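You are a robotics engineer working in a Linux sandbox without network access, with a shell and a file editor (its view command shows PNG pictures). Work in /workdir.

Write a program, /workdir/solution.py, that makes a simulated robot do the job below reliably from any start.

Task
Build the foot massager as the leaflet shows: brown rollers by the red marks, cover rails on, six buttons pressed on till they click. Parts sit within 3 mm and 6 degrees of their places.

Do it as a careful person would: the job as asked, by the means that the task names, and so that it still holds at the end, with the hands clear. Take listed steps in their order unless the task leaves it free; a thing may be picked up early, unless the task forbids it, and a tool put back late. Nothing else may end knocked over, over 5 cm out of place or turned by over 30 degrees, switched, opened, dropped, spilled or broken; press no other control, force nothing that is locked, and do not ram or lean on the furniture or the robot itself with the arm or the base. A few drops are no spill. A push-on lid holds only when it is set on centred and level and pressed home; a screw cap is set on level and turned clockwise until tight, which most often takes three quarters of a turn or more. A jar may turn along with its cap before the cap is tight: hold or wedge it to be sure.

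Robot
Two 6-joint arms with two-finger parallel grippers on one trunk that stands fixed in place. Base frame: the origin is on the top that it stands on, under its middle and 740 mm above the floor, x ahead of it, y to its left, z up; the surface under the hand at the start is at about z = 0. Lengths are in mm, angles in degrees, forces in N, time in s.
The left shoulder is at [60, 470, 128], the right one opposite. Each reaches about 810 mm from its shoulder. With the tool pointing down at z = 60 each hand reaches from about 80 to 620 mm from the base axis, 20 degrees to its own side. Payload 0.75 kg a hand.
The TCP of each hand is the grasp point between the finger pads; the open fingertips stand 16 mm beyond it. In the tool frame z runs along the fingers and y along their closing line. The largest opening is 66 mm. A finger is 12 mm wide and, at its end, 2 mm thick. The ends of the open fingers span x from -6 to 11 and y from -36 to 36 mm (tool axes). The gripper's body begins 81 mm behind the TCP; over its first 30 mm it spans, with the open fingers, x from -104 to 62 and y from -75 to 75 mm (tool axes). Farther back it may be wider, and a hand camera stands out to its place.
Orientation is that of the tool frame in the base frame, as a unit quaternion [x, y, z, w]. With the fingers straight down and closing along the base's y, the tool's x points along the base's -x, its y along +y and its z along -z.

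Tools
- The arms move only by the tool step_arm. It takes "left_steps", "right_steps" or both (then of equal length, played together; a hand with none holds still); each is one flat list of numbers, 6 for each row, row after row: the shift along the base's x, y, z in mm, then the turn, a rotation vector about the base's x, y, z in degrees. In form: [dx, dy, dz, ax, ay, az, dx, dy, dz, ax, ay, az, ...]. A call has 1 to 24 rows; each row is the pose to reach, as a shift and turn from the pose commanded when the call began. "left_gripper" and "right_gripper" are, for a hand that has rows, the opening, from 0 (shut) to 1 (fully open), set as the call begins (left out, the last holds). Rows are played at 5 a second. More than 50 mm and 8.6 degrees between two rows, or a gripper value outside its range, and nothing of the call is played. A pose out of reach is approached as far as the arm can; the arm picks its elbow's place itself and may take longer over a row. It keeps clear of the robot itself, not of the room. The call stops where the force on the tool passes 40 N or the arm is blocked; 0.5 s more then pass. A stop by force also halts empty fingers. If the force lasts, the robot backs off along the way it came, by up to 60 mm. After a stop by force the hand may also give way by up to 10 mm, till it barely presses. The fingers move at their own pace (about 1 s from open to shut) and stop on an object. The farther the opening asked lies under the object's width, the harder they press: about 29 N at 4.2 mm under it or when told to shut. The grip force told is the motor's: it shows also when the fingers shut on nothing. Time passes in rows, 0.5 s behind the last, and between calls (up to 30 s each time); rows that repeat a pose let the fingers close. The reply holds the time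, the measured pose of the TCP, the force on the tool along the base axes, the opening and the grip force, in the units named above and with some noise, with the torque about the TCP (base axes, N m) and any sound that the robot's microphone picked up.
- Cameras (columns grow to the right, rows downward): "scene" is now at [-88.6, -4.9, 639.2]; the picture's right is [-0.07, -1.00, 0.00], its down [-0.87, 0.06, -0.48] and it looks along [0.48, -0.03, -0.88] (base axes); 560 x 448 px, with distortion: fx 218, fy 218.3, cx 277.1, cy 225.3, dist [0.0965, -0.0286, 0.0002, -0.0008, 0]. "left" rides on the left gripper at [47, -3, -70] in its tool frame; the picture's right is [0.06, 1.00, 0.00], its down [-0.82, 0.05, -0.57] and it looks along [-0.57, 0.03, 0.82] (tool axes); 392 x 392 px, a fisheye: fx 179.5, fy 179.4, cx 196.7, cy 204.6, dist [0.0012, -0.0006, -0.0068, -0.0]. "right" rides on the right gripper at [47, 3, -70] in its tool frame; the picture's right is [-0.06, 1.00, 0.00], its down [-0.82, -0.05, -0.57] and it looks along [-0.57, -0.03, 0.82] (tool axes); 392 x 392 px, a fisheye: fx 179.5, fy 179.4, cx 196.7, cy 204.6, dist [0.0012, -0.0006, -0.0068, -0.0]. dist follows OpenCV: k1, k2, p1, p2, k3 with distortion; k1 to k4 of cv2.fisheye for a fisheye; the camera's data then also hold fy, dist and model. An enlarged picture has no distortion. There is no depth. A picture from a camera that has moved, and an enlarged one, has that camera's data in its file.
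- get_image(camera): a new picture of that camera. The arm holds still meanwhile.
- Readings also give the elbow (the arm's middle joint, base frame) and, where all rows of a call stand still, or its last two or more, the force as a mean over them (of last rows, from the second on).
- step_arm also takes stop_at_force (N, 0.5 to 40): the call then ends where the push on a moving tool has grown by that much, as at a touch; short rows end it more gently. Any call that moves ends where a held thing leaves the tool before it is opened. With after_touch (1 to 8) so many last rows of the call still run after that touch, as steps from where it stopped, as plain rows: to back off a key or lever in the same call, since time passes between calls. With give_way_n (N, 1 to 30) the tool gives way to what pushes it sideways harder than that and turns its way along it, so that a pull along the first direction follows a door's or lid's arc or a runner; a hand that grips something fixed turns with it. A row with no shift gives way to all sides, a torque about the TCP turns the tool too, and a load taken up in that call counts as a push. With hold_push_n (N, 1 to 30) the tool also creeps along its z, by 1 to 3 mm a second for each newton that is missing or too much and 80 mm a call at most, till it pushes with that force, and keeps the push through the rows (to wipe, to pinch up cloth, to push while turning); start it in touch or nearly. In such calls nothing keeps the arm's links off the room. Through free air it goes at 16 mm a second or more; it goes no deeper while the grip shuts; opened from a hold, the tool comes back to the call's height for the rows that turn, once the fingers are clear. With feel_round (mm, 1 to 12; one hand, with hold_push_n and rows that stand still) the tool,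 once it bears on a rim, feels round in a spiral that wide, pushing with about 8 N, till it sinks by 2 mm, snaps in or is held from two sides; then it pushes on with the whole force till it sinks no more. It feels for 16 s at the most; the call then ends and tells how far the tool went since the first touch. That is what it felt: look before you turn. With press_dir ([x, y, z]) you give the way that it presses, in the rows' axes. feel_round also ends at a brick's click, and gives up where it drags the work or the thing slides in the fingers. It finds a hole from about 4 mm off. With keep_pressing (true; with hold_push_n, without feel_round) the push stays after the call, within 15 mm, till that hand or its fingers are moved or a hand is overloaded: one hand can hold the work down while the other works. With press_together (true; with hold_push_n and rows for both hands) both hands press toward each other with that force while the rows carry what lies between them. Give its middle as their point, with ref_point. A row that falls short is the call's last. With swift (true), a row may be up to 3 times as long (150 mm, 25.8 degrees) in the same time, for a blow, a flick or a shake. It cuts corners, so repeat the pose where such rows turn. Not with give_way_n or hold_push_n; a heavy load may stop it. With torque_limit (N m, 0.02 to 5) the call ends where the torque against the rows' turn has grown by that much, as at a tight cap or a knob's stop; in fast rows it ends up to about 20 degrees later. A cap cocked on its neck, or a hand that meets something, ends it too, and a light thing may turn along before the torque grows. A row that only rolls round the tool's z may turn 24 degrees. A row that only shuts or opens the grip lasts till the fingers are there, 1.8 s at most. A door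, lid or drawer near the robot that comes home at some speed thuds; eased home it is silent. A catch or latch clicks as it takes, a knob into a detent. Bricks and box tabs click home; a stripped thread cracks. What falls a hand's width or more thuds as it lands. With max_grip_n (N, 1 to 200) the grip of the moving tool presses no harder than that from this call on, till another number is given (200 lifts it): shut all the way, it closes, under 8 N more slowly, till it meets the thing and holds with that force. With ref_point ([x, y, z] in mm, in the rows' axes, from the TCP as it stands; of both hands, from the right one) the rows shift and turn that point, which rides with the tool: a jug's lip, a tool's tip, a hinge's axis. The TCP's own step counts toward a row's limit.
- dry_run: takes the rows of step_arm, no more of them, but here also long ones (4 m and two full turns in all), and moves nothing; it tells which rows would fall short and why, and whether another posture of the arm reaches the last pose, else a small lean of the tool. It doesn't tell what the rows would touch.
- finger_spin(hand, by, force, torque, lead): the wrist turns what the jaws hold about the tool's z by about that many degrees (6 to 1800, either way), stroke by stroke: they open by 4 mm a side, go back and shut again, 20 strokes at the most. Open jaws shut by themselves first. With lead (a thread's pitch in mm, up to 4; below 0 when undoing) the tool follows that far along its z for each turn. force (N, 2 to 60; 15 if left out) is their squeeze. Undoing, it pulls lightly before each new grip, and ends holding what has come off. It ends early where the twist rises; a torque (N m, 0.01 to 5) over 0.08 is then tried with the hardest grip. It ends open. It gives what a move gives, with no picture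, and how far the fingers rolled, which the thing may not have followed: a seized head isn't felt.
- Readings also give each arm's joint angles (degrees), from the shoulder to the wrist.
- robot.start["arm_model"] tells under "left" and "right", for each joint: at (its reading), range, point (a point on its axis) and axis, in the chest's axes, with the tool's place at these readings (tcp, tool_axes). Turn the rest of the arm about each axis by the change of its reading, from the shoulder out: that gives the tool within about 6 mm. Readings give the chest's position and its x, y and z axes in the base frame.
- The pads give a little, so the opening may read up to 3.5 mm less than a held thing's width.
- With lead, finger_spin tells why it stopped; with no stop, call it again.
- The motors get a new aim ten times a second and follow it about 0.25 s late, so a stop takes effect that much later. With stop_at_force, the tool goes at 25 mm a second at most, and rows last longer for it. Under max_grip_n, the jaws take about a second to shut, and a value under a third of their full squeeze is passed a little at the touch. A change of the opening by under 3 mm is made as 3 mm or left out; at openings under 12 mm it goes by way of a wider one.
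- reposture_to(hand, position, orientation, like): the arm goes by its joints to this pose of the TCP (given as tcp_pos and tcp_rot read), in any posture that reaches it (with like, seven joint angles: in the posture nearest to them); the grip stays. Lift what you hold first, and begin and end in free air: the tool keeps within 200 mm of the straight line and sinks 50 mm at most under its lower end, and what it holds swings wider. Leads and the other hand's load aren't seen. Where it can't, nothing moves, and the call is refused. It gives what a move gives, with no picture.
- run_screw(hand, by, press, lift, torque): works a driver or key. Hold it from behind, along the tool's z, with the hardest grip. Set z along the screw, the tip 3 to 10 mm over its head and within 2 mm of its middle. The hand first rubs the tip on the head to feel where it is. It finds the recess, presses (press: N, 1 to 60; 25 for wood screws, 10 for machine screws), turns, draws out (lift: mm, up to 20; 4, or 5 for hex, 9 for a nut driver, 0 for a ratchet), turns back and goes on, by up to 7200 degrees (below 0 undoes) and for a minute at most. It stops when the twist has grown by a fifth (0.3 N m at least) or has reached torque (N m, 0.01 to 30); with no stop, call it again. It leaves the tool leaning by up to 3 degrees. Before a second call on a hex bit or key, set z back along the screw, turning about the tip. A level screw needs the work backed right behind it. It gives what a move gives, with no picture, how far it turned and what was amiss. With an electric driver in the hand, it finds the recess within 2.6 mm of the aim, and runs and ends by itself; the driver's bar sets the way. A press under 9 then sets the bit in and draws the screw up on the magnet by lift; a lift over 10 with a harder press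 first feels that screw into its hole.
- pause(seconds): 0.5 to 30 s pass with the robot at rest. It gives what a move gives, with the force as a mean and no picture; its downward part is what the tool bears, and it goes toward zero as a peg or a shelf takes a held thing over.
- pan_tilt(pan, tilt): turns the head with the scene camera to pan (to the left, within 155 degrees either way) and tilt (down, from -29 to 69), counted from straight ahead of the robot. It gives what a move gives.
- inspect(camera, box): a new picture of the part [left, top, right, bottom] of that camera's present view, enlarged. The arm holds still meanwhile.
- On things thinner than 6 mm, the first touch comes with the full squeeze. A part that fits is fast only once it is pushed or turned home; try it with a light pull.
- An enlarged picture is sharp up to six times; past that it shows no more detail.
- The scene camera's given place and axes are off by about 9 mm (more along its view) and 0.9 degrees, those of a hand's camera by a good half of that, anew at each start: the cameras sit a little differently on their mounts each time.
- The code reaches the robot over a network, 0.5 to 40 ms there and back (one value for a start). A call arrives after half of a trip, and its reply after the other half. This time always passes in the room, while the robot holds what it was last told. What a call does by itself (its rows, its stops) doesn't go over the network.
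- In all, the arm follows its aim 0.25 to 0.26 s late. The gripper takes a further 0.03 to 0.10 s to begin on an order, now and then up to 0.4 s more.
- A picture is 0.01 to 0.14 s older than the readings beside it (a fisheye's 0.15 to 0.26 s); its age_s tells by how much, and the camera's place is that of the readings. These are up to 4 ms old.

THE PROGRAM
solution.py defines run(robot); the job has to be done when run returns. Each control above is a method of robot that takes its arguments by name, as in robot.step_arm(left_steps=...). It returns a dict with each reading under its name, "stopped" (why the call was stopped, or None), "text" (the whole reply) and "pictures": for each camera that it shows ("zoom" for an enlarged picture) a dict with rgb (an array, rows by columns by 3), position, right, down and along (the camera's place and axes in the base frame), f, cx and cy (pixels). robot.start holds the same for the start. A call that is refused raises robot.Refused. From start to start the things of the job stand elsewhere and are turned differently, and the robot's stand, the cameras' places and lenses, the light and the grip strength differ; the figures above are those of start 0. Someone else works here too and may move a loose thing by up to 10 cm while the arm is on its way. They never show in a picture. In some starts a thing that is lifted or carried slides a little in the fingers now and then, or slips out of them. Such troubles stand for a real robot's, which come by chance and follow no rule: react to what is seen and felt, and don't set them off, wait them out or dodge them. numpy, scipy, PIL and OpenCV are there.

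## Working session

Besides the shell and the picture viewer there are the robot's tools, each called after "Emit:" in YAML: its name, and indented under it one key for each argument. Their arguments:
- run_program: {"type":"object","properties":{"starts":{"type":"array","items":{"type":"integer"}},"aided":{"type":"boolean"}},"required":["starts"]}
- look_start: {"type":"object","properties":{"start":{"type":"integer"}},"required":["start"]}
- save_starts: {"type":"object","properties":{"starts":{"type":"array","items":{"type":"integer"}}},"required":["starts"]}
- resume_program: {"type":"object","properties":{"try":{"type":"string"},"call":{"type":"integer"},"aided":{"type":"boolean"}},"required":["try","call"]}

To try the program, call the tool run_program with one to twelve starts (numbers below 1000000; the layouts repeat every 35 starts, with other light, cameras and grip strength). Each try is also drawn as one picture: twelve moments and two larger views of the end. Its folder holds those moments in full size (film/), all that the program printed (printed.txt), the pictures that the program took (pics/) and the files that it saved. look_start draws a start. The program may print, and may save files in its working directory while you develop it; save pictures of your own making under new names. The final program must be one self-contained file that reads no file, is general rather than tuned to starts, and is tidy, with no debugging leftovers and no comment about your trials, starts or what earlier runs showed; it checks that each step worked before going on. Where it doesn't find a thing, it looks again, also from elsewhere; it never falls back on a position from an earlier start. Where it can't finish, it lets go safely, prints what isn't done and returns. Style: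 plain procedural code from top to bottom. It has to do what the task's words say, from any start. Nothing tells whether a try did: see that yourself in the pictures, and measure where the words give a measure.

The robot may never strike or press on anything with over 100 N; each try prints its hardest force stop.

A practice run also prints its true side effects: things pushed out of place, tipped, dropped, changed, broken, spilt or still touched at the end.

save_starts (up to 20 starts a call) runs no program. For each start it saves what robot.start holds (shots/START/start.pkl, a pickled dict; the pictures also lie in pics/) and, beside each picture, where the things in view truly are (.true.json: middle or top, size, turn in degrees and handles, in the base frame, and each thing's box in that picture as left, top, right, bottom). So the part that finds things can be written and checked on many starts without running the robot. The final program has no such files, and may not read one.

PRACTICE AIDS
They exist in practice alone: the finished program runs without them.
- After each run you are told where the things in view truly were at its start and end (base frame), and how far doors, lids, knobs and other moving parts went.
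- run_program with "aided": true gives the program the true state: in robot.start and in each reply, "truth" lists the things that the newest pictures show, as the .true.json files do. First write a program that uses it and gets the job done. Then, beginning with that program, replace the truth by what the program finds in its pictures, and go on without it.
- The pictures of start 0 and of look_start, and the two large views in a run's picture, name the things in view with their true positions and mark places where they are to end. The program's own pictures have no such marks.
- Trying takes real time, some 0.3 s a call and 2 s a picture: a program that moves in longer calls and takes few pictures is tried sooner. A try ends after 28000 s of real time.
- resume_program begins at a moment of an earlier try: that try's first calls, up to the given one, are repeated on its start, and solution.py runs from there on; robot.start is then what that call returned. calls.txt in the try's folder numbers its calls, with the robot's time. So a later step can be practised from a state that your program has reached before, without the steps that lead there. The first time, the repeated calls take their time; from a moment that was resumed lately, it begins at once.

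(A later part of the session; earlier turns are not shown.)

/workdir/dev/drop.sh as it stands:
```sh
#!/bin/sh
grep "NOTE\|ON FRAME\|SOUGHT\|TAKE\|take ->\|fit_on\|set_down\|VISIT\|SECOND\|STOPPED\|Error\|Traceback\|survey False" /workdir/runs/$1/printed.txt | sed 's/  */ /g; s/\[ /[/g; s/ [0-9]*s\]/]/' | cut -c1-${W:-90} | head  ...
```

```bash
cd /workdir; N=400 dev/drop.sh 034_start153 | grep -v "VISIT\|SOUGHT\|set_down -> False False" | head -90
```

```text
[7] TAKE smooth (396.5 273.9 23.7|81 90)
[18] take -> ('left', 'direct', 'cost 0.1', 'tilt 1', 'open', 29.4)
[47] fit_on -> True
[47] TAKE smooth (324.9 -200.1 23.7|90 90)
[63] take -> ('right', 'direct', 'cost 1.7', 'tilt 8', 'open', 29.4)
[65] NOTE drop smooth (349.0 16.8 103.5|-159 90)
[68] fit_on -> False
[77] ON FRAME smooth [('(350.4 20.5 40.8|21 90)', '2.07')]
[77] TAKE smooth (350.4 20.5 40.8|21 90)
[89] take -> ('left', 'direct', 'cost 0.4', 'tilt 2', 'open', 29.4)
[119] fit_on -> True
[119] TAKE ribbed (327.4 278.8 23.7|81 90)
[131] take -> ('left', 'direct', 'cost 0.2', 'tilt 0', 'open', 29.7)
[133] NOTE drop ribbed (239.2 -3.6 103.3|164 90)
[136] fit_on -> False
[145] ON FRAME ribbed [('(242.2 -1.1 40.2|163 86)', '1.59')]
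[145] TAKE ribbed (242.2 -1.1 40.2|163 86)
[157] take -> ('left', 'direct', 'cost 0.3', 'tilt 4', 'open', 29.7)
[186] fit_on -> True
[186] TAKE ribbed (233.5 298.6 23.7|126 90)
[199] take -> ('left', 'direct', 'cost 0.5', 'tilt 1', 'open', 29.4)
[202] NOTE drop ribbed (283.5 -35.0 103.3|173 90)
[205] fit_on -> False
[214] ON FRAME ribbed [('(271.5 -28.7 39.5|178 115)', '1.78')]
[214] TAKE ribbed (271.5 -28.7 39.5|178 115)
[226] take -> ('right', 'direct', 'cost 1.3', 'tilt 12', 'open', 29.4)
[259] fit_on -> True
[259] TAKE green (175.1 -252.6 15.7|162 90)
[272] take -> ('right', 'direct', 'cost 0.3', 'tilt 5', 'open', 29.4)
[275] NOTE drop green (285.6 -38.3 101.3|-147 90)
[278] fit_on -> False
[287] ON FRAME green [('(269.2 -26.3 38.0|57 68)', '2.35')]
[287] TAKE green (269.2 -26.3 38.0|57 68)
[297] take -> ('right', 'direct', 'cost 2.1', 'tilt 17', 'open', 29.7)
[324] fit_on -> True
[324] TAKE green (463.1 269.0 23.7|81 90)
[336] take -> ('left', 'direct', 'cost 1.3', 'tilt 7', 'open', 29.7)
[340] NOTE drop green (354.4 15.9 100.0|174 90)
[343] fit_on -> False
[352] ON FRAME green [('(355.7 -30.6 24.2|-1 89)', '2.20')]
[352] TAKE green (355.7 -30.6 24.2|-1 89)
[364] take -> ('right', 'direct', 'cost 0.6', 'tilt 8', 'open', 29.4)
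[386] fit_on -> True
[386] TAKE ribbed (391.6 -200.1 23.7|90 90)
[397] take -> ('right', 'direct', 'cost 0.1', 'tilt 0', 'open', 29.2)
[424] fit_on -> True
[424] TAKE ribbed (460.7 -200.1 23.7|90 90)
[437] take -> ('right', 'direct', 'cost 0.2', 'tilt 1', 'open', 29.7)
[441] NOTE drop ribbed (308.6 -35.2 99.4|-157 90)
[444] fit_on -> False
[453] ON FRAME ribbed []
[483] ON FRAME ribbed []
[513] ON FRAME ribbed []
[535] TAKE ribbed (435.9 400.9 23.7|0 90)
[540] take -> None
[549] ON FRAME ribbed []
[579] ON FRAME ribbed []
[601] TAKE ribbed (435.9 400.8 23.7|0 90)
[603] take -> None
[611] ON FRAME ribbed []
[633] TAKE ribbed (435.9 400.9 23.7|0 90)
[635] take -> None
[643] ON FRAME ribbed []
[673] ON FRAME ribbed []
[695] TAKE ribbed (436.0 400.9 23.7|0 90)
[697] take -> None
[705] ON FRAME ribbed []
[727] TAKE ribbed (433.5 400.9 23.7|0 90)
[729] take -> None
Traceback (most recent call last):
ValueError: enough
```

```bash
cd /workdir && wc -l src/*.py && cat src/00_head.py src/10_geometry.py
```

```text
   55 src/00_head.py
   63 src/10_geometry.py
  169 src/20_shapes.py
  202 src/30_edges.py
  169 src/40_arm.py
  203 src/50_survey.py
  383 src/60_room.py
  162 src/70_plan.py
  429 src/80_job.py
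 1835 total
"""Builds the foot massager: eight rollers into the frame, three rails over them, six buttons on the pegs.

Lengths are in mm and angles in degrees. A pose is a 4 x 4 matrix. A thing is a dict with its kind and
its pose. The own x of a roller, rail or button runs along its length or axis (a button's from the hole
to the dome). The frame's own x runs along the rollers, and its red marks lie towards its own -y.
"""
import itertools

import cv2
import numpy as np
from numpy.linalg import inv, norm
from scipy.optimize import least_squares
from scipy.spatial.transform import Rotation

ROWS = ("smooth", "ribbed", "green", "ribbed")
NAMES = {"smooth": "brown roller", "ribbed": "ribbed roller", "green": "green roller", "rail": "cover rail",
         "button": "button"}
ROLLERS = ("smooth", "ribbed", "green")
WALLS, SLOTS, PEGS = (-111.3, 0.0, 111.3), (-68.25, -22.75, 22.75, 68.25), (-93.2, 93.2)
PLATE_TOP, SLOT_FLOOR, AXLE_HEIGHT, WALL_TOP, PEG_TOP = 11.6, 26.3, 30.4, 35.6, 57.0

SHOULDER, UPPER_ARM, FOREARM, WRIST_TO_TOOL = (60.0, 470.0, 128.0), (59.5, 0.0, 300.0), 300.0, 199.7
LOWEST, HIGHEST = np.array([-165, -95, 30, -120, 12, -167]), np.array([165, 67, 171, 120, 122, 167])
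SAG, SAG_PER_METRE = np.array([0, 0, -0.25, 0, -0.09, 0]), np.array([0, -2.56, 0, 0, 0, 0])
PLAY, PLAY_PER_METRE = np.array([0.2, 0.25, 0.55, 0.22, 0.25, 0.3]), np.array([0, 1.6, 0, 0, 0, 0])
HEAD_POSES = ((0, 60), (0, 60), (8, 56), (-8, 64))
PARK, TRAVEL_HEIGHT = (260, 420, 280), 85
UP = np.array([0.0, 0.0, 1.0])
DOWN = np.diag([-1.0, 1.0, -1.0])
RESTING = {"smooth": 15.7, "ribbed": 15.7, "green": 15.7, "rail": 6.0, "button": 9.0}
WIDTHS = {"smooth": 31.5, "ribbed": 31.5, "green": 31.5, "rail": 22.0, "button": 21.0}
FOOTPRINTS = dict.fromkeys(ROLLERS, (43, 15)) | {"rail": (104, 11), "button": (0, 10)}
LOOKS = {"smooth": "brown", "ribbed": "ribs", "green": "green", "rail": "plain", "button": "brown"}
UPRIGHT = dict.fromkeys(RESTING, np.eye(3)) | {"button": np.array([[0, 0, -1], [0, 1, 0], [1, 0, 0.0]])}
REDNESS = {"smooth": 0.7, "ribbed": 0.7, "green": -0.7, "rail": 0.7, "button": 0.7, "axle": -0.7, "mat": -0.7}
GATES = {"smooth": 21.5, "ribbed": 21.5, "green": 21.5, "rail": 23.5, "button": 11.0}
ASIDE = dict.fromkeys(ROLLERS, (0, 0, 0)) | {"rail": (0, 26, 0), "button": (-20, 0, 0)}
GUIDED = dict.fromkeys(ROLLERS, 9.0) | {"rail": 18.0, "button": 5.5}
ENTERED = dict.fromkeys(ROLLERS, 10.0) | {"rail": 16.0, "button": 4.5}
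RECOGNISED = dict.fromkeys(ROLLERS, 0.33) | {"rail": 0.5, "button": 0.75}
CONVINCING = dict.fromkeys(RESTING, 1.37) | {"ribbed": 1.1, "button": 1.15}
AIMS = dict.fromkeys(ROLLERS, (1.3, 1.3, 0.4, 0.4, 0.4, 1)) | {"rail": (1.6, 1.6, 0.4, 0.6, 0.6, 3),
                                                               "button": (1.5, 1.5, 0.4, 0.3, 0.3, 0.05)}
MISSES = ((0, 0, 0), (0, 0, 0), (1.3, 0, 0), (-1.3, 0, 0), (0, 1.2, 0), (0, -1.2, 0), (0, 0, 0))
DEPTHS = dict.fromkeys(ROLLERS, {4: 0, 6: 0.8, 10.5: 2.6}) | {"rail": {10.5: 0, 12.5: 0.8},
                                                               "button": {10: 0, 11.5: 0.6, 15: 9}}
OFF_CENTRE = dict.fromkeys(ROLLERS, {0: 0, -22: 5, 22: 5, -52: 7, 52: 7}) | {"rail": {-45.5: 0, 0: 0.7, 45.5: 5},
                                                                                "button": {0: 0}}
SQUEEZES = ((11, 0, 0), (7, 0, 4), (5, 1, 8), (4, 3, 13), (4, 6, 19))
FINGER_MIDDLE, RELAY, CARE = 3.6, 3.0, 1.5
LEAFLET_HALF, MAT_HALF, BASKET_HALF, TABLE_HALF = (3, 214, 153), (145, 105, 4), (147, 106, 44), (398, 610, 0)
CELL = 2.5
CELLS = np.stack(np.meshgrid(np.arange(-50, 770, CELL), np.arange(-520, 620, CELL), 0, indexing="ij"), -1)[:, :, 0]


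# ---------------------------------------------------------------- poses

def turn(vector):
    """Rotation matrices of rotation vectors."""
    vector = np.asarray(vector, float)
    return Rotation.from_rotvec(vector.reshape(-1, 3), degrees=True).as_matrix().reshape(vector.shape + (3,))


def about(axis, angle):
    """Rotation matrices about "x", "y" or "z"."""
    return turn(np.multiply.outer(angle, np.eye(3)["xyz".index(axis)]))


def pose(R=np.eye(3), p=(0, 0, 0)):
    T = np.zeros(np.broadcast_shapes(np.shape(R)[:-2], np.shape(p)[:-1]) + (4, 4))
    T[..., :3, :3], T[..., :3, 3], T[..., 3, 3] = R, p, 1
    return T


def twist(x):
    """The pose of a shift and a turn, given as six numbers."""
    x = np.asarray(x, float)
    return pose(turn(x[..., 3:]), x[..., :3])


def gap(T1, T0):
    """Shift and turn, along the outer axes, that lead from T0 to T1."""
    R = T1[..., :3, :3] @ np.swapaxes(T0[..., :3, :3], -1, -2)
    vector = Rotation.from_matrix(R.reshape(-1, 3, 3)).as_rotvec(degrees=True).reshape(R.shape[:-1])
    return np.concatenate([T1[..., :3, 3] - T0[..., :3, 3], vector], -1)


def moved(T, x):
    """T after a shift, and a turn about its own origin, along the outer axes."""
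    x = np.asarray(x, float)
    return pose(turn(x[..., 3:]) @ T[..., :3, :3], T[..., :3, 3] + x[..., :3])


def raised(T, height):
    return pose(T[..., :3, :3], T[..., :3, 3] + height * UP)


def carry(T, points):
    points = np.asarray(points, float)
    return points @ np.swapaxes(T[..., :3, :3], -1, -2) + (T[:3, 3] if T.ndim == 2 else T[..., None, :3, 3])


def unit(v):
    return v / (norm(v, axis=-1, keepdims=True) + 1e-12)


def angle_between(a, b):
    return np.degrees(np.arccos(np.clip((unit(a) * unit(b)).sum(-1), -1, 1)))


def heading(v):
    return np.degrees(np.arctan2(v[..., 1], v[..., 0]))


def grid(*axes):
    return np.stack(np.meshgrid(*axes, indexing="ij"), -1).reshape(-1, len(axes)).astype(float)
```

```bash
cd /workdir && cat src/80_job.py
```

```text
# ---------------------------------------------------------------- taking a part

def spread_of(part, shift, swing):
    """How far a part's pose may be off. The roll of a turned part doesn't show, nor does a button's depth."""
    if part["kind"] == "button":
        return np.r_[shift * (1 - 0.75 * abs(part["pose"][2, :3])), 0.01, 0.01, 0.01]
    return np.r_[[shift] * 3, swing / 2 if part["kind"] == "rail" else 0.01, swing, swing]


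def on_frame(world, part):
    return part["pose"][2, 3] > 25 and distance(world["frame"], part["pose"][:3, 3]) < 50


def recognised(world, part):
    """Whether the edges bear out a loose part. Less is asked where it has the frame's wood behind it."""
    return part["agreement"] > (0.35 if on_frame(world, part) else 0.57)


def hover_over(world, arm, tool, opening=None):
    points, room = load_points(arm, opening)
    return travel(world, arm, hovering(tool, points, room), opening)


def examine(world, part, job):
    """Looks at a loose part from the hand and corrects its pose. Tells whether it is there.

    A button that has fallen on the frame is taken for a ball, whichever way round it lies."""
    arm, views, opening = job["arm"], part.pop("views", []), job["opening"]
    others = [thing for thing in everything(world) if thing is not part]
    if part["kind"] == "button":
        for tool in viewpoints(world, arm, part["pose"][:3, 3], (-25, -15), (190,))[:1]:
            travel(world, arm, tool, opening)
            views.append(hand_view(world, arm, corners(part, 12)))
    hover_over(world, arm, job["pose"] @ inv(job["grip"]), opening)
    views.append(hand_view(world, arm, corners(part, 12)))
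    if on_frame(world, part):
        found = fit_part(views, part, others, np.r_[7, 7, 7, spread_of(part, 7, 5)[3:]])
    elif part["kind"] == "button":
        for mat in mats(world):
            fit = fit_shape(views, mat, [part], [3, 3, 1, 0.1, 0.1, 0.5])
            mat["pose"] = fit["pose"] if fit["share"] > 0.5 and fit["count"] > 20 else mat["pose"]
        found = fit_button(views, part, others)
    else:
        found = fit_part(views, part, others + [fingers(arm)], spread_of(part, 5, 5))
    if not recognised(world, found):
        return False
    part.update(pose=found["pose"], flat=found.get("flat", False))
    return True


def holds(arm):
    """Whether the opening is that of a grip on the part."""
    width = grip_width(arm["held"]["kind"], arm["held"]["pose"])
    return abs(arm["opening"] - width + 1.5) < max(3.5, width / 7)


def look_at_held(world, arm, fresh=False):
    """Measures how the part sits in the fingers. Tells whether it is there."""
    part, kind, hand = arm["held"], arm["held"]["kind"], [fingers(arm, np.eye(4))]
    if not holds(arm):
        return False
    views = ([hand_view(world, arm)] if kind == "rail" else []) + close_views(world, arm, held_part(arm), 6)
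    views = [dict(view, pose=arm["mount"]) for view in views]
    steady = refine(views, part, hand, spread_of(part, 0.7, 0.7), (1.5, 1.0, 0.7))
    steady = with_merit(views, dict(steady, agreement=agreement(views, steady, hand)))
    spread = [3, 3, 3, 0.01, 0.01, 0.01] if kind == "button" else spread_of(part, 4, 6) * [1, 0.2, 1, 1, 1, 0.3]
    free = fit_part(views, part, hand, spread)
    if kind == "button" and not fresh and norm(gap(free["pose"], part["pose"])) < 3.2:
        steady = free = steady if norm(gap(steady["pose"], part["pose"])) > 0.8 else dict(steady, pose=part["pose"])
    found = free if fresh or free["merit"] > steady["merit"] + 0.06 else steady
    if found["merit"] < 0.62 and kind != "button":
        views = [dict(hand_view(world, arm), pose=arm["mount"])] + views[kind == "rail":]
        swung = [pose(about("y", angle), (x, 0, 8)) @ pose(p=-8 * UP) @ part["pose"]
                 for angle in range(-40, 41, 10) for x in (-8, 8)]
        free = max((fit_part(views, dict(part, pose=T), hand, spread) for T in swung), key=lambda fit: fit["merit"])
        found = free if free["merit"] > found["merit"] + 0.1 else found
    if found["merit"] > 0.5:
        arm["held"] = {"kind": kind, "pose": found["pose"]}
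    return found["merit"] > 0.5


def let_go(world, arm):
    """Takes the push off the arm, opens the fingers a little and draws them up and away."""
    robot, width = world["robot"], grip_width(arm["held"]["kind"], arm["held"]["pose"])
    relax(robot, arm)
    set_fingers(robot, arm, max(arm["opening"] + 6.5, width + 5, 13))
    arm["held"] = None
    attain(robot, arm, drawn_back(tool_pose(arm), 30), 6)


def grasp(world, part, job):
    """Lowers the open fingers round the part, shuts them and lifts. Tells whether the hand then holds the part."""
    robot, arm, grip, target = world["robot"], job["arm"], job["grip"], dict(part, pose=job["pose"])
    others = [thing for thing in everything(world) if thing is not part]
    if not hover_over(world, arm, drawn_back(target["pose"] @ inv(grip), 30), job["opening"]):
        return False
    if not attain(robot, arm, drawn_back(target["pose"] @ inv(grip), 28)):
        return False
    view = hand_view(world, arm, corners(target, 8))
    target = fit_part([view], target, others + [fingers(arm)], spread_of(target, 2, 1.5))
    tool = target["pose"] @ inv(grip)
    if not recognised(world, target):
        return False
    if job["tight"] or job["opening"] < 20:
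        settle(robot, arm, np.eye(4), drawn_back(tool, 16), [1, 1, 0.5, 0.5, 0.5, 0.5], 4)
    if not reach(robot, arm, drawn_back(tool, 3), 6):
        return False
    if not settle(robot, arm, grip, target["pose"], [0.8, 0.8, 0.8, 0.5, 0.5, 0.5], 4):
        relax(robot, arm)
    if norm(gap(tool, tool_pose(arm))[:3]) > 7:
        return False
    arm["taken at"] = tool_pose(arm)
    set_fingers(robot, arm, 0)
    arm["held"] = {"kind": part["kind"], "pose": pose(grip[:3, :3], (inv(arm["taken at"]) @ target["pose"])[:3, 3])}
    arm["held"]["pose"][1, 3] = 0
    if holds(arm):
        reach(robot, arm, drawn_back(arm["taken at"], 30), 8)
        if look_at_held(world, arm, fresh=True):
            return True
        if arm["opening"] > 2:
            reach(robot, arm, raised(arm["taken at"], 2), 6)
    let_go(world, arm)
    return False


def take(world, part, seats):
    """Picks the part up. Gives the job that it was taken for, or None where that failed."""
    job = plan(world, part, seats)
    job = job and examine(world, part, job) and plan(world, part, seats)
    if job and grasp(world, part, job):
        world["loose"] = [thing for thing in world["loose"] if thing is not part]
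        return job
    if job:
        job["arm"]["failed"].append(job["pose"] @ inv(job["grip"]))
    return None


# ---------------------------------------------------------------- putting a part down

def lower(robot, arm, goal, step, guided=-np.inf):
    """Lowers the held part to the goal, or till it bears on something. Gives the height that is left.

    Below the height at which its seat guides it, it is no longer steered sideways, so that it doesn't jam."""
    anchor, heights, pushes = arm["held"]["pose"], [], []
    weights = np.array([1, 1, 1, 0.5, 0.5, 0.1 if arm["held"]["kind"] == "button" else 0.7])
    for _ in range(30):
        here = tool_pose(arm) @ anchor
        heights.append(here[2, 3] - goal[2, 3])
        pushes.append(arm["force"][2])
        stalled = len(heights) > 6 and heights[-7] - heights[-1] < 1.5
        bears = len(heights) > 1 and heights[-2] - heights[-1] < 1 and pushes[-1] > pushes[0] + 7
        if heights[-1] < 0.7 or stalled or bears or not holds(arm):
            break
        aim = goal if heights[-1] > guided else raised(here, -heights[-1])
        if nudge(robot, arm, anchor, raised(aim, max(heights[-1] - step, -0.4)), weights)["stopped"]:
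            break
    return held_part(arm)["pose"][2, 3] - goal[2, 3]


def set_down(world, arm, seats):
    """Sets the held part on the table, or else back where it was taken from. Tells whether it lies there."""
    robot = world["robot"]
    if arm["opening"] > 2:
        tool = place_to_set_down(world, arm, seats)
        hover_over(world, arm, arm["taken at"] if tool is None else tool)
        look_at_held(world, arm)
    if arm["opening"] <= 2:
        arm["held"] = None
        return False
    goal = (arm["taken at"] if tool is None else tool) @ arm["held"]["pose"]
    height = 0.5 - underside(dict(arm["held"], pose=goal))
    goal = raised(goal, max(height, 0) if tool is None else height)
    reach(robot, arm, raised(goal, 8) @ inv(arm["held"]["pose"]))
    lies = lower(robot, arm, goal, 3) < 10 and holds(arm)
    world["loose"].append(at_rest(held_part(arm)))
    let_go(world, arm)
    return lies and tool is not None


def shifted(goal, grip, shift):
    """The goal after a shift along level axes, whose x heads as that of the tool with this grip does."""
    return pose(goal[:3, :3], goal[:3, 3] + about("z", heading((goal @ inv(grip))[:3, 0])) @ shift)


def line_up(world, arm, seats):
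    """Brings the held part over one of the seats, so that it doesn't hide the pegs. Gives seat and goal, or None."""
    robot, kind = world["robot"], arm["held"]["kind"]
    aside = ASIDE[kind] + (GATES[kind] + 7) * UP
    for _ in range(4):
        goals, grip = seat_goals(world, seats), arm["held"]["pose"]
        _, k = easiest(arm, grip, goals, WIDTHS[kind] + 5, everything(world), 3)
        if k is None:
            return None
        seat, place = seats[k * len(seats) // len(goals)], inv(world["frame"]["pose"]) @ goals[k]
        if norm(gap(goals[k], held_part(arm)["pose"]) * [1, 1, 0, 1, 1, 1]) > 12:
            if not (hover_over(world, arm, shifted(goals[k], grip, aside) @ inv(grip)) and look_at_held(world, arm)):
                return None
            if norm(gap(arm["held"]["pose"], grip)) > 8:
                continue
            if not look_at_seat(world, arm, seat, 4):
                survey(world)
                continue
        grip = arm["held"]["pose"]
        attain(robot, arm, shifted(world["frame"]["pose"] @ place, grip, aside) @ inv(grip), 8)
        if not look_at_held(world, arm):
            return None
        if not look_at_seat(world, arm, seat, 2):
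            survey(world)
        elif norm(gap(arm["held"]["pose"], grip)) < 8:
            return seat, world["frame"]["pose"] @ place
    return None


def has_entered(world, arm, goal):
    """Whether the held part is so far into its seat, at both ends, that it may be let go."""
    kind, grip = arm["held"]["kind"], arm["held"]["pose"]
    if not look_at_held(world, arm) and (kind == "button" or not holds(arm)):
        return False
    ends = grid((-1, 1), [0], [0]) * {"rail": PEGS[1], "button": 0}.get(kind, BODY_END)
    off = carry(held_part(arm)["pose"], ends) - carry(goal, ends)
    if kind == "button" and (norm(gap(arm["held"]["pose"], grip)) > 2 or norm(off[0, :2]) > 3):
        return False
    return norm(off[:, :2], axis=1).max() < 4.5 and off[:, 2].max() < ENTERED[kind]


def push_home(world, arm, seat):
    """Pushes a part that was just let go down into its seat, with the tips of the shut fingers."""
    robot, tool, (x0, x1, _, _) = world["robot"], tool_pose(arm), finger_section(0)
    tip = pose(p=[x0 + 1.5 if tool[2, 0] > 0 else x1 - 1.5, 0, FINGERTIP])
    top = pose(tool[:3, :3], raised(seated(world, seat)["pose"], RESTING[seat["kind"]])[:3, 3])
    set_fingers(robot, arm, 0)
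    attain(robot, arm, raised(top, 20) @ inv(tip), 6)
    settle(robot, arm, tip, raised(top, 12), AIMS["button"])
    bear_down(robot, arm, 20 if seat["kind"] == "button" else 8, 20)
    attain(robot, arm, raised(tool_pose(arm), 30), 6)
    set_fingers(robot, arm, 40)


def shows_in_place(world, seat, views, others=()):
    """Whether the views show the part of this seat in its place."""
    part, rest = seated(world, seat), [seated(world, other) for other in all_seats(world, True) if other is not seat]
    found = fit_part(views, part, [world["frame"], *rest, *others], spread_of(part, 2, 2) * [0.3, 1, 1, 1, 1, 1])
    off, sight = gap(found["pose"], part["pose"]), unit(part["pose"][:3, 3] - views[0]["pose"][:3, 3])
    return found["merit"] > RECOGNISED[seat["kind"]] and norm(np.cross(off[:3], sight)) < 3.5 and norm(off[3:]) < 5


def sits(world, arm, seat):
    """Looks from the hand whether the seat's part is in its place."""
    views = close_views(world, arm, seated(world, seat), 12) + [hand_view(world, arm)] * (seat["kind"] == "rail")
    return shows_in_place(world, seat, views, [fingers(arm)])


def proves_empty(world, seat):
    """Goes to look at a seat from a hand. Tells whether that shows that its part is not in place."""
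    for _ in range(2):
        arm = visit(world, seated(world, seat)["pose"][:3, 3])
        if arm and look_at_frame(world, arm, seat, 4):
            return not sits(world, arm, seat)
        survey(world)
    return False


def fit_on(world, arm, seats):
    """Puts the held part in one of the seats. Tells whether it sits there; if not, the hand may still hold it."""
    robot, kind = world["robot"], arm["held"]["kind"]
    for attempt, miss in enumerate(MISSES[:4] if kind == "button" else MISSES):
        aim = line_up(world, arm, seats)
        if aim is None:
            return False
        (seat, goal), grip = aim, arm["held"]["pose"]
        target = shifted(goal, grip, miss)
        if kind not in ROLLERS:
            attain(robot, arm, raised(target, GATES[kind] + 5) @ inv(grip), 6)
        settle(robot, arm, grip, raised(target, GATES[kind]), AIMS[kind])
        if norm(gap(target, held_part(arm)["pose"])[:2]) > 3:
            attain(robot, arm, raised(tool_pose(arm), 12), 5)
            continue
        arm["clicked"] = False
        left = lower(robot, arm, target, 2.5 if kind == "button" else 4, GUIDED[kind])
        if kind == "button" and not arm["clicked"] and holds(arm) and left < 4:
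            bear_down(robot, arm, 16, 10)
        elif kind == "button" and not arm["clicked"] and holds(arm) and attempt == 3:
            bear_down(robot, arm, 16, 2, feel_round=3)
        left = held_part(arm)["pose"][2, 3] - goal[2, 3]
        if arm["clicked"] or has_entered(world, arm, goal):
            let_go(world, arm)
            if kind == "button" and not arm["clicked"] or kind == "rail" and left > 3 and not sits(world, arm, seat):
                push_home(world, arm, seat)
            seat["filled"] = arm["clicked"] or sits(world, arm, seat) or not proves_empty(world, seat)
            return seat["filled"]
        if not holds(arm):
            return False
        attain(robot, arm, raised(tool_pose(arm), GATES[kind] + 8 - left), 5)
        if kind == "button" and left < 5:
            break
    arm["failed"].append(goal @ inv(arm["held"]["pose"]))
    return False


# ---------------------------------------------------------------- the job

def troubles(world, part):
    """How often taking a part has failed at this place."""
    return sum(norm(place - part["pose"][:3, 3]) < 15 for place in world["troubles"])


def advance(world, seats):
    """Brings one part into one of the seats, or nearer to that. Tells whether all went as it should."""
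    parts = [part for part in world["loose"] if part["kind"] == seats[0]["kind"]]
    jobs = [(plan(world, part, seats), part) for part in parts]
    jobs = [(job["cost"] + 4 * troubles(world, part) - 20 * part.get("sought", 0), part) for job, part in jobs if job]
    if not jobs:
        world["troubles"] += [part["pose"][:3, 3] for part in parts]
        return False
    part = min(jobs, key=lambda pair: pair[0])[1]
    job = take(world, part, seats)
    if job is None:
        world["troubles"].append(part["pose"][:3, 3])
        return False
    arm = job["arm"]
    squarely = part["kind"] != "button" or abs(arm["opening"] - 19.5) < 1.1
    if job["direct"] and squarely and fit_on(world, arm, seats):
        return True
    return arm["held"] is not None and set_down(world, arm, seats)


def missing(world, kind):
    """Whether fewer loose parts of this kind are known than are still needed."""
    known = sum(part["kind"] == kind and troubles(world, part) < 3 for part in world["loose"])
    return known < sum(seat["kind"] == kind for seat in all_seats(world, False))


def lying_on_frame(world, kind):
    """The loose part of this kind that the head sees on the frame or leaning on it; as a list."""
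    frame, things, view = world["frame"], assembly(world), scene_view(world, corners(world["frame"], 30))
    eye, alikes = view["pose"][:3, 3], [part for part in things[1:] if LOOKS[part["kind"]] == LOOKS[kind]]
    mask = top_view([view], 16, world["leaflet"])[LOOKS[kind]] * np.where(in_sight(eye, alikes), 1, 0.5)
    seeds = likely_rests(kind, things, covered(frame["pose"], (160, 140)), mask, eye)
    seeds += [raised(seated(world, seat)["pose"], height) for seat in all_seats(world, False)
              if seat["kind"] == kind == "rail" for height in (2, 12)]
    seeds = [{"kind": kind, "pose": T} for T in seeds]
    fits = [fit_part([view], seed, things, spread_of(seed, 4, 4) * [2.5, 1, 1, 1, 1, 1]) for seed in seeds]
    found = []
    for fit in fits:
        merit = fit["merit"] + filling(kind, fit["pose"][None] @ pose(UPRIGHT[kind].T), mask, eye)[0]
        sunk = distance(frame, fit["pose"][:3, 3]) < RESTING[kind] / 2
        if merit > CONVINCING[kind] and is_new(fit, alikes) and not sunk:
            found.append(dict(fit, views=[view], merit=merit - 0.15 * troubles(world, fit)))
    return sorted(found, key=lambda fit: -fit["merit"])[:1]


def lying_on_table(world, middle):
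    """The loose parts that a hand's camera sees on the table round this point."""
    arm = visit(world, middle)
    if arm is None:
        return []
    view = hand_view(world, arm)
    free = covered(pose(p=middle), (200,)) & ~covered(world["frame"]["pose"], (130, 112))
    free &= in_sight(view["pose"][:3, 3], assembly(world))
    return find_loose([view], top_view([view], 16, world["leaflet"]), free, mats(world))


def search(world, kind):
    """Looks for missing parts: on the frame, and then from the hands round it and over the rest of the table."""
    near = carry(world["frame"]["pose"], grid((-150, 150), (-130, 130), [0]))
    for middle in [None, *near, *grid((140, 500), (-330, 330), [0])]:
        if not missing(world, kind):
            break
        for part in lying_on_frame(world, kind) if middle is None else lying_on_table(world, middle):
            if part["kind"] == kind and is_new(part, world["loose"]):
                world["loose"].append(dict(part, sought=True))


def fill(world, step):
    """Fills the seats of one step. Tells whether that was done."""
    failures = 0
    for _ in range(10 + 8 * len(step)):
        seats = [seat for seat in step if not seat["filled"]]
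        if not seats or failures > 10 + 2 * len(step):
            break
        if not advance(world, seats):
            failures += 1
            survey(world)
            search(world, step[0]["kind"])
    return all(seat["filled"] for seat in step)


def review(world):
    """Checks every part on the frame from the head, and from a hand where that leaves a doubt."""
    survey(world)
    view, doubtful = scene_view(world, corners(world["frame"], 10)), []
    for seat in all_seats(world, True):
        doubtful += [] if shows_in_place(world, seat, [view]) else [seat]
    for seat in doubtful:
        seat["filled"] = False
        seat["filled"] = not proves_empty(world, seat)


def build(world):
    """Puts on the rollers, the rails and the buttons, and checks each layer before the next one covers it."""
    for layer in (world["steps"][:-2], world["steps"][-2:-1], world["steps"][-1:]):
        for _ in range(3):
            if not all(fill(world, step) for step in layer):
                return
            review(world)
            if all(seat["filled"] for step in layer for seat in step):
                break
        else:
            return


def run(robot):
    world = make_world(robot)
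    for arm in world["arms"]:
        find_mount(arm)
    try:
        for pan, tilt in HEAD_POSES:
            robot.pan_tilt(pan=pan, tilt=tilt)
            if survey(world) and calibrate(world):
                build(world)
                break
    except robot.Refused as refusal:
        print("The robot refused a call:", refusal)
    for arm in world["arms"]:
        if arm["held"]:
            set_down(world, arm, [seat for seat in all_seats(world, False) if seat["kind"] == arm["held"]["kind"]])
        park(world, arm)
    left = [NAMES[seat["kind"]] for seat in all_seats(world, False)]
    print("Not done; these parts are not in their places: " + ", ".join(left) if left else "The massager is built.")
```

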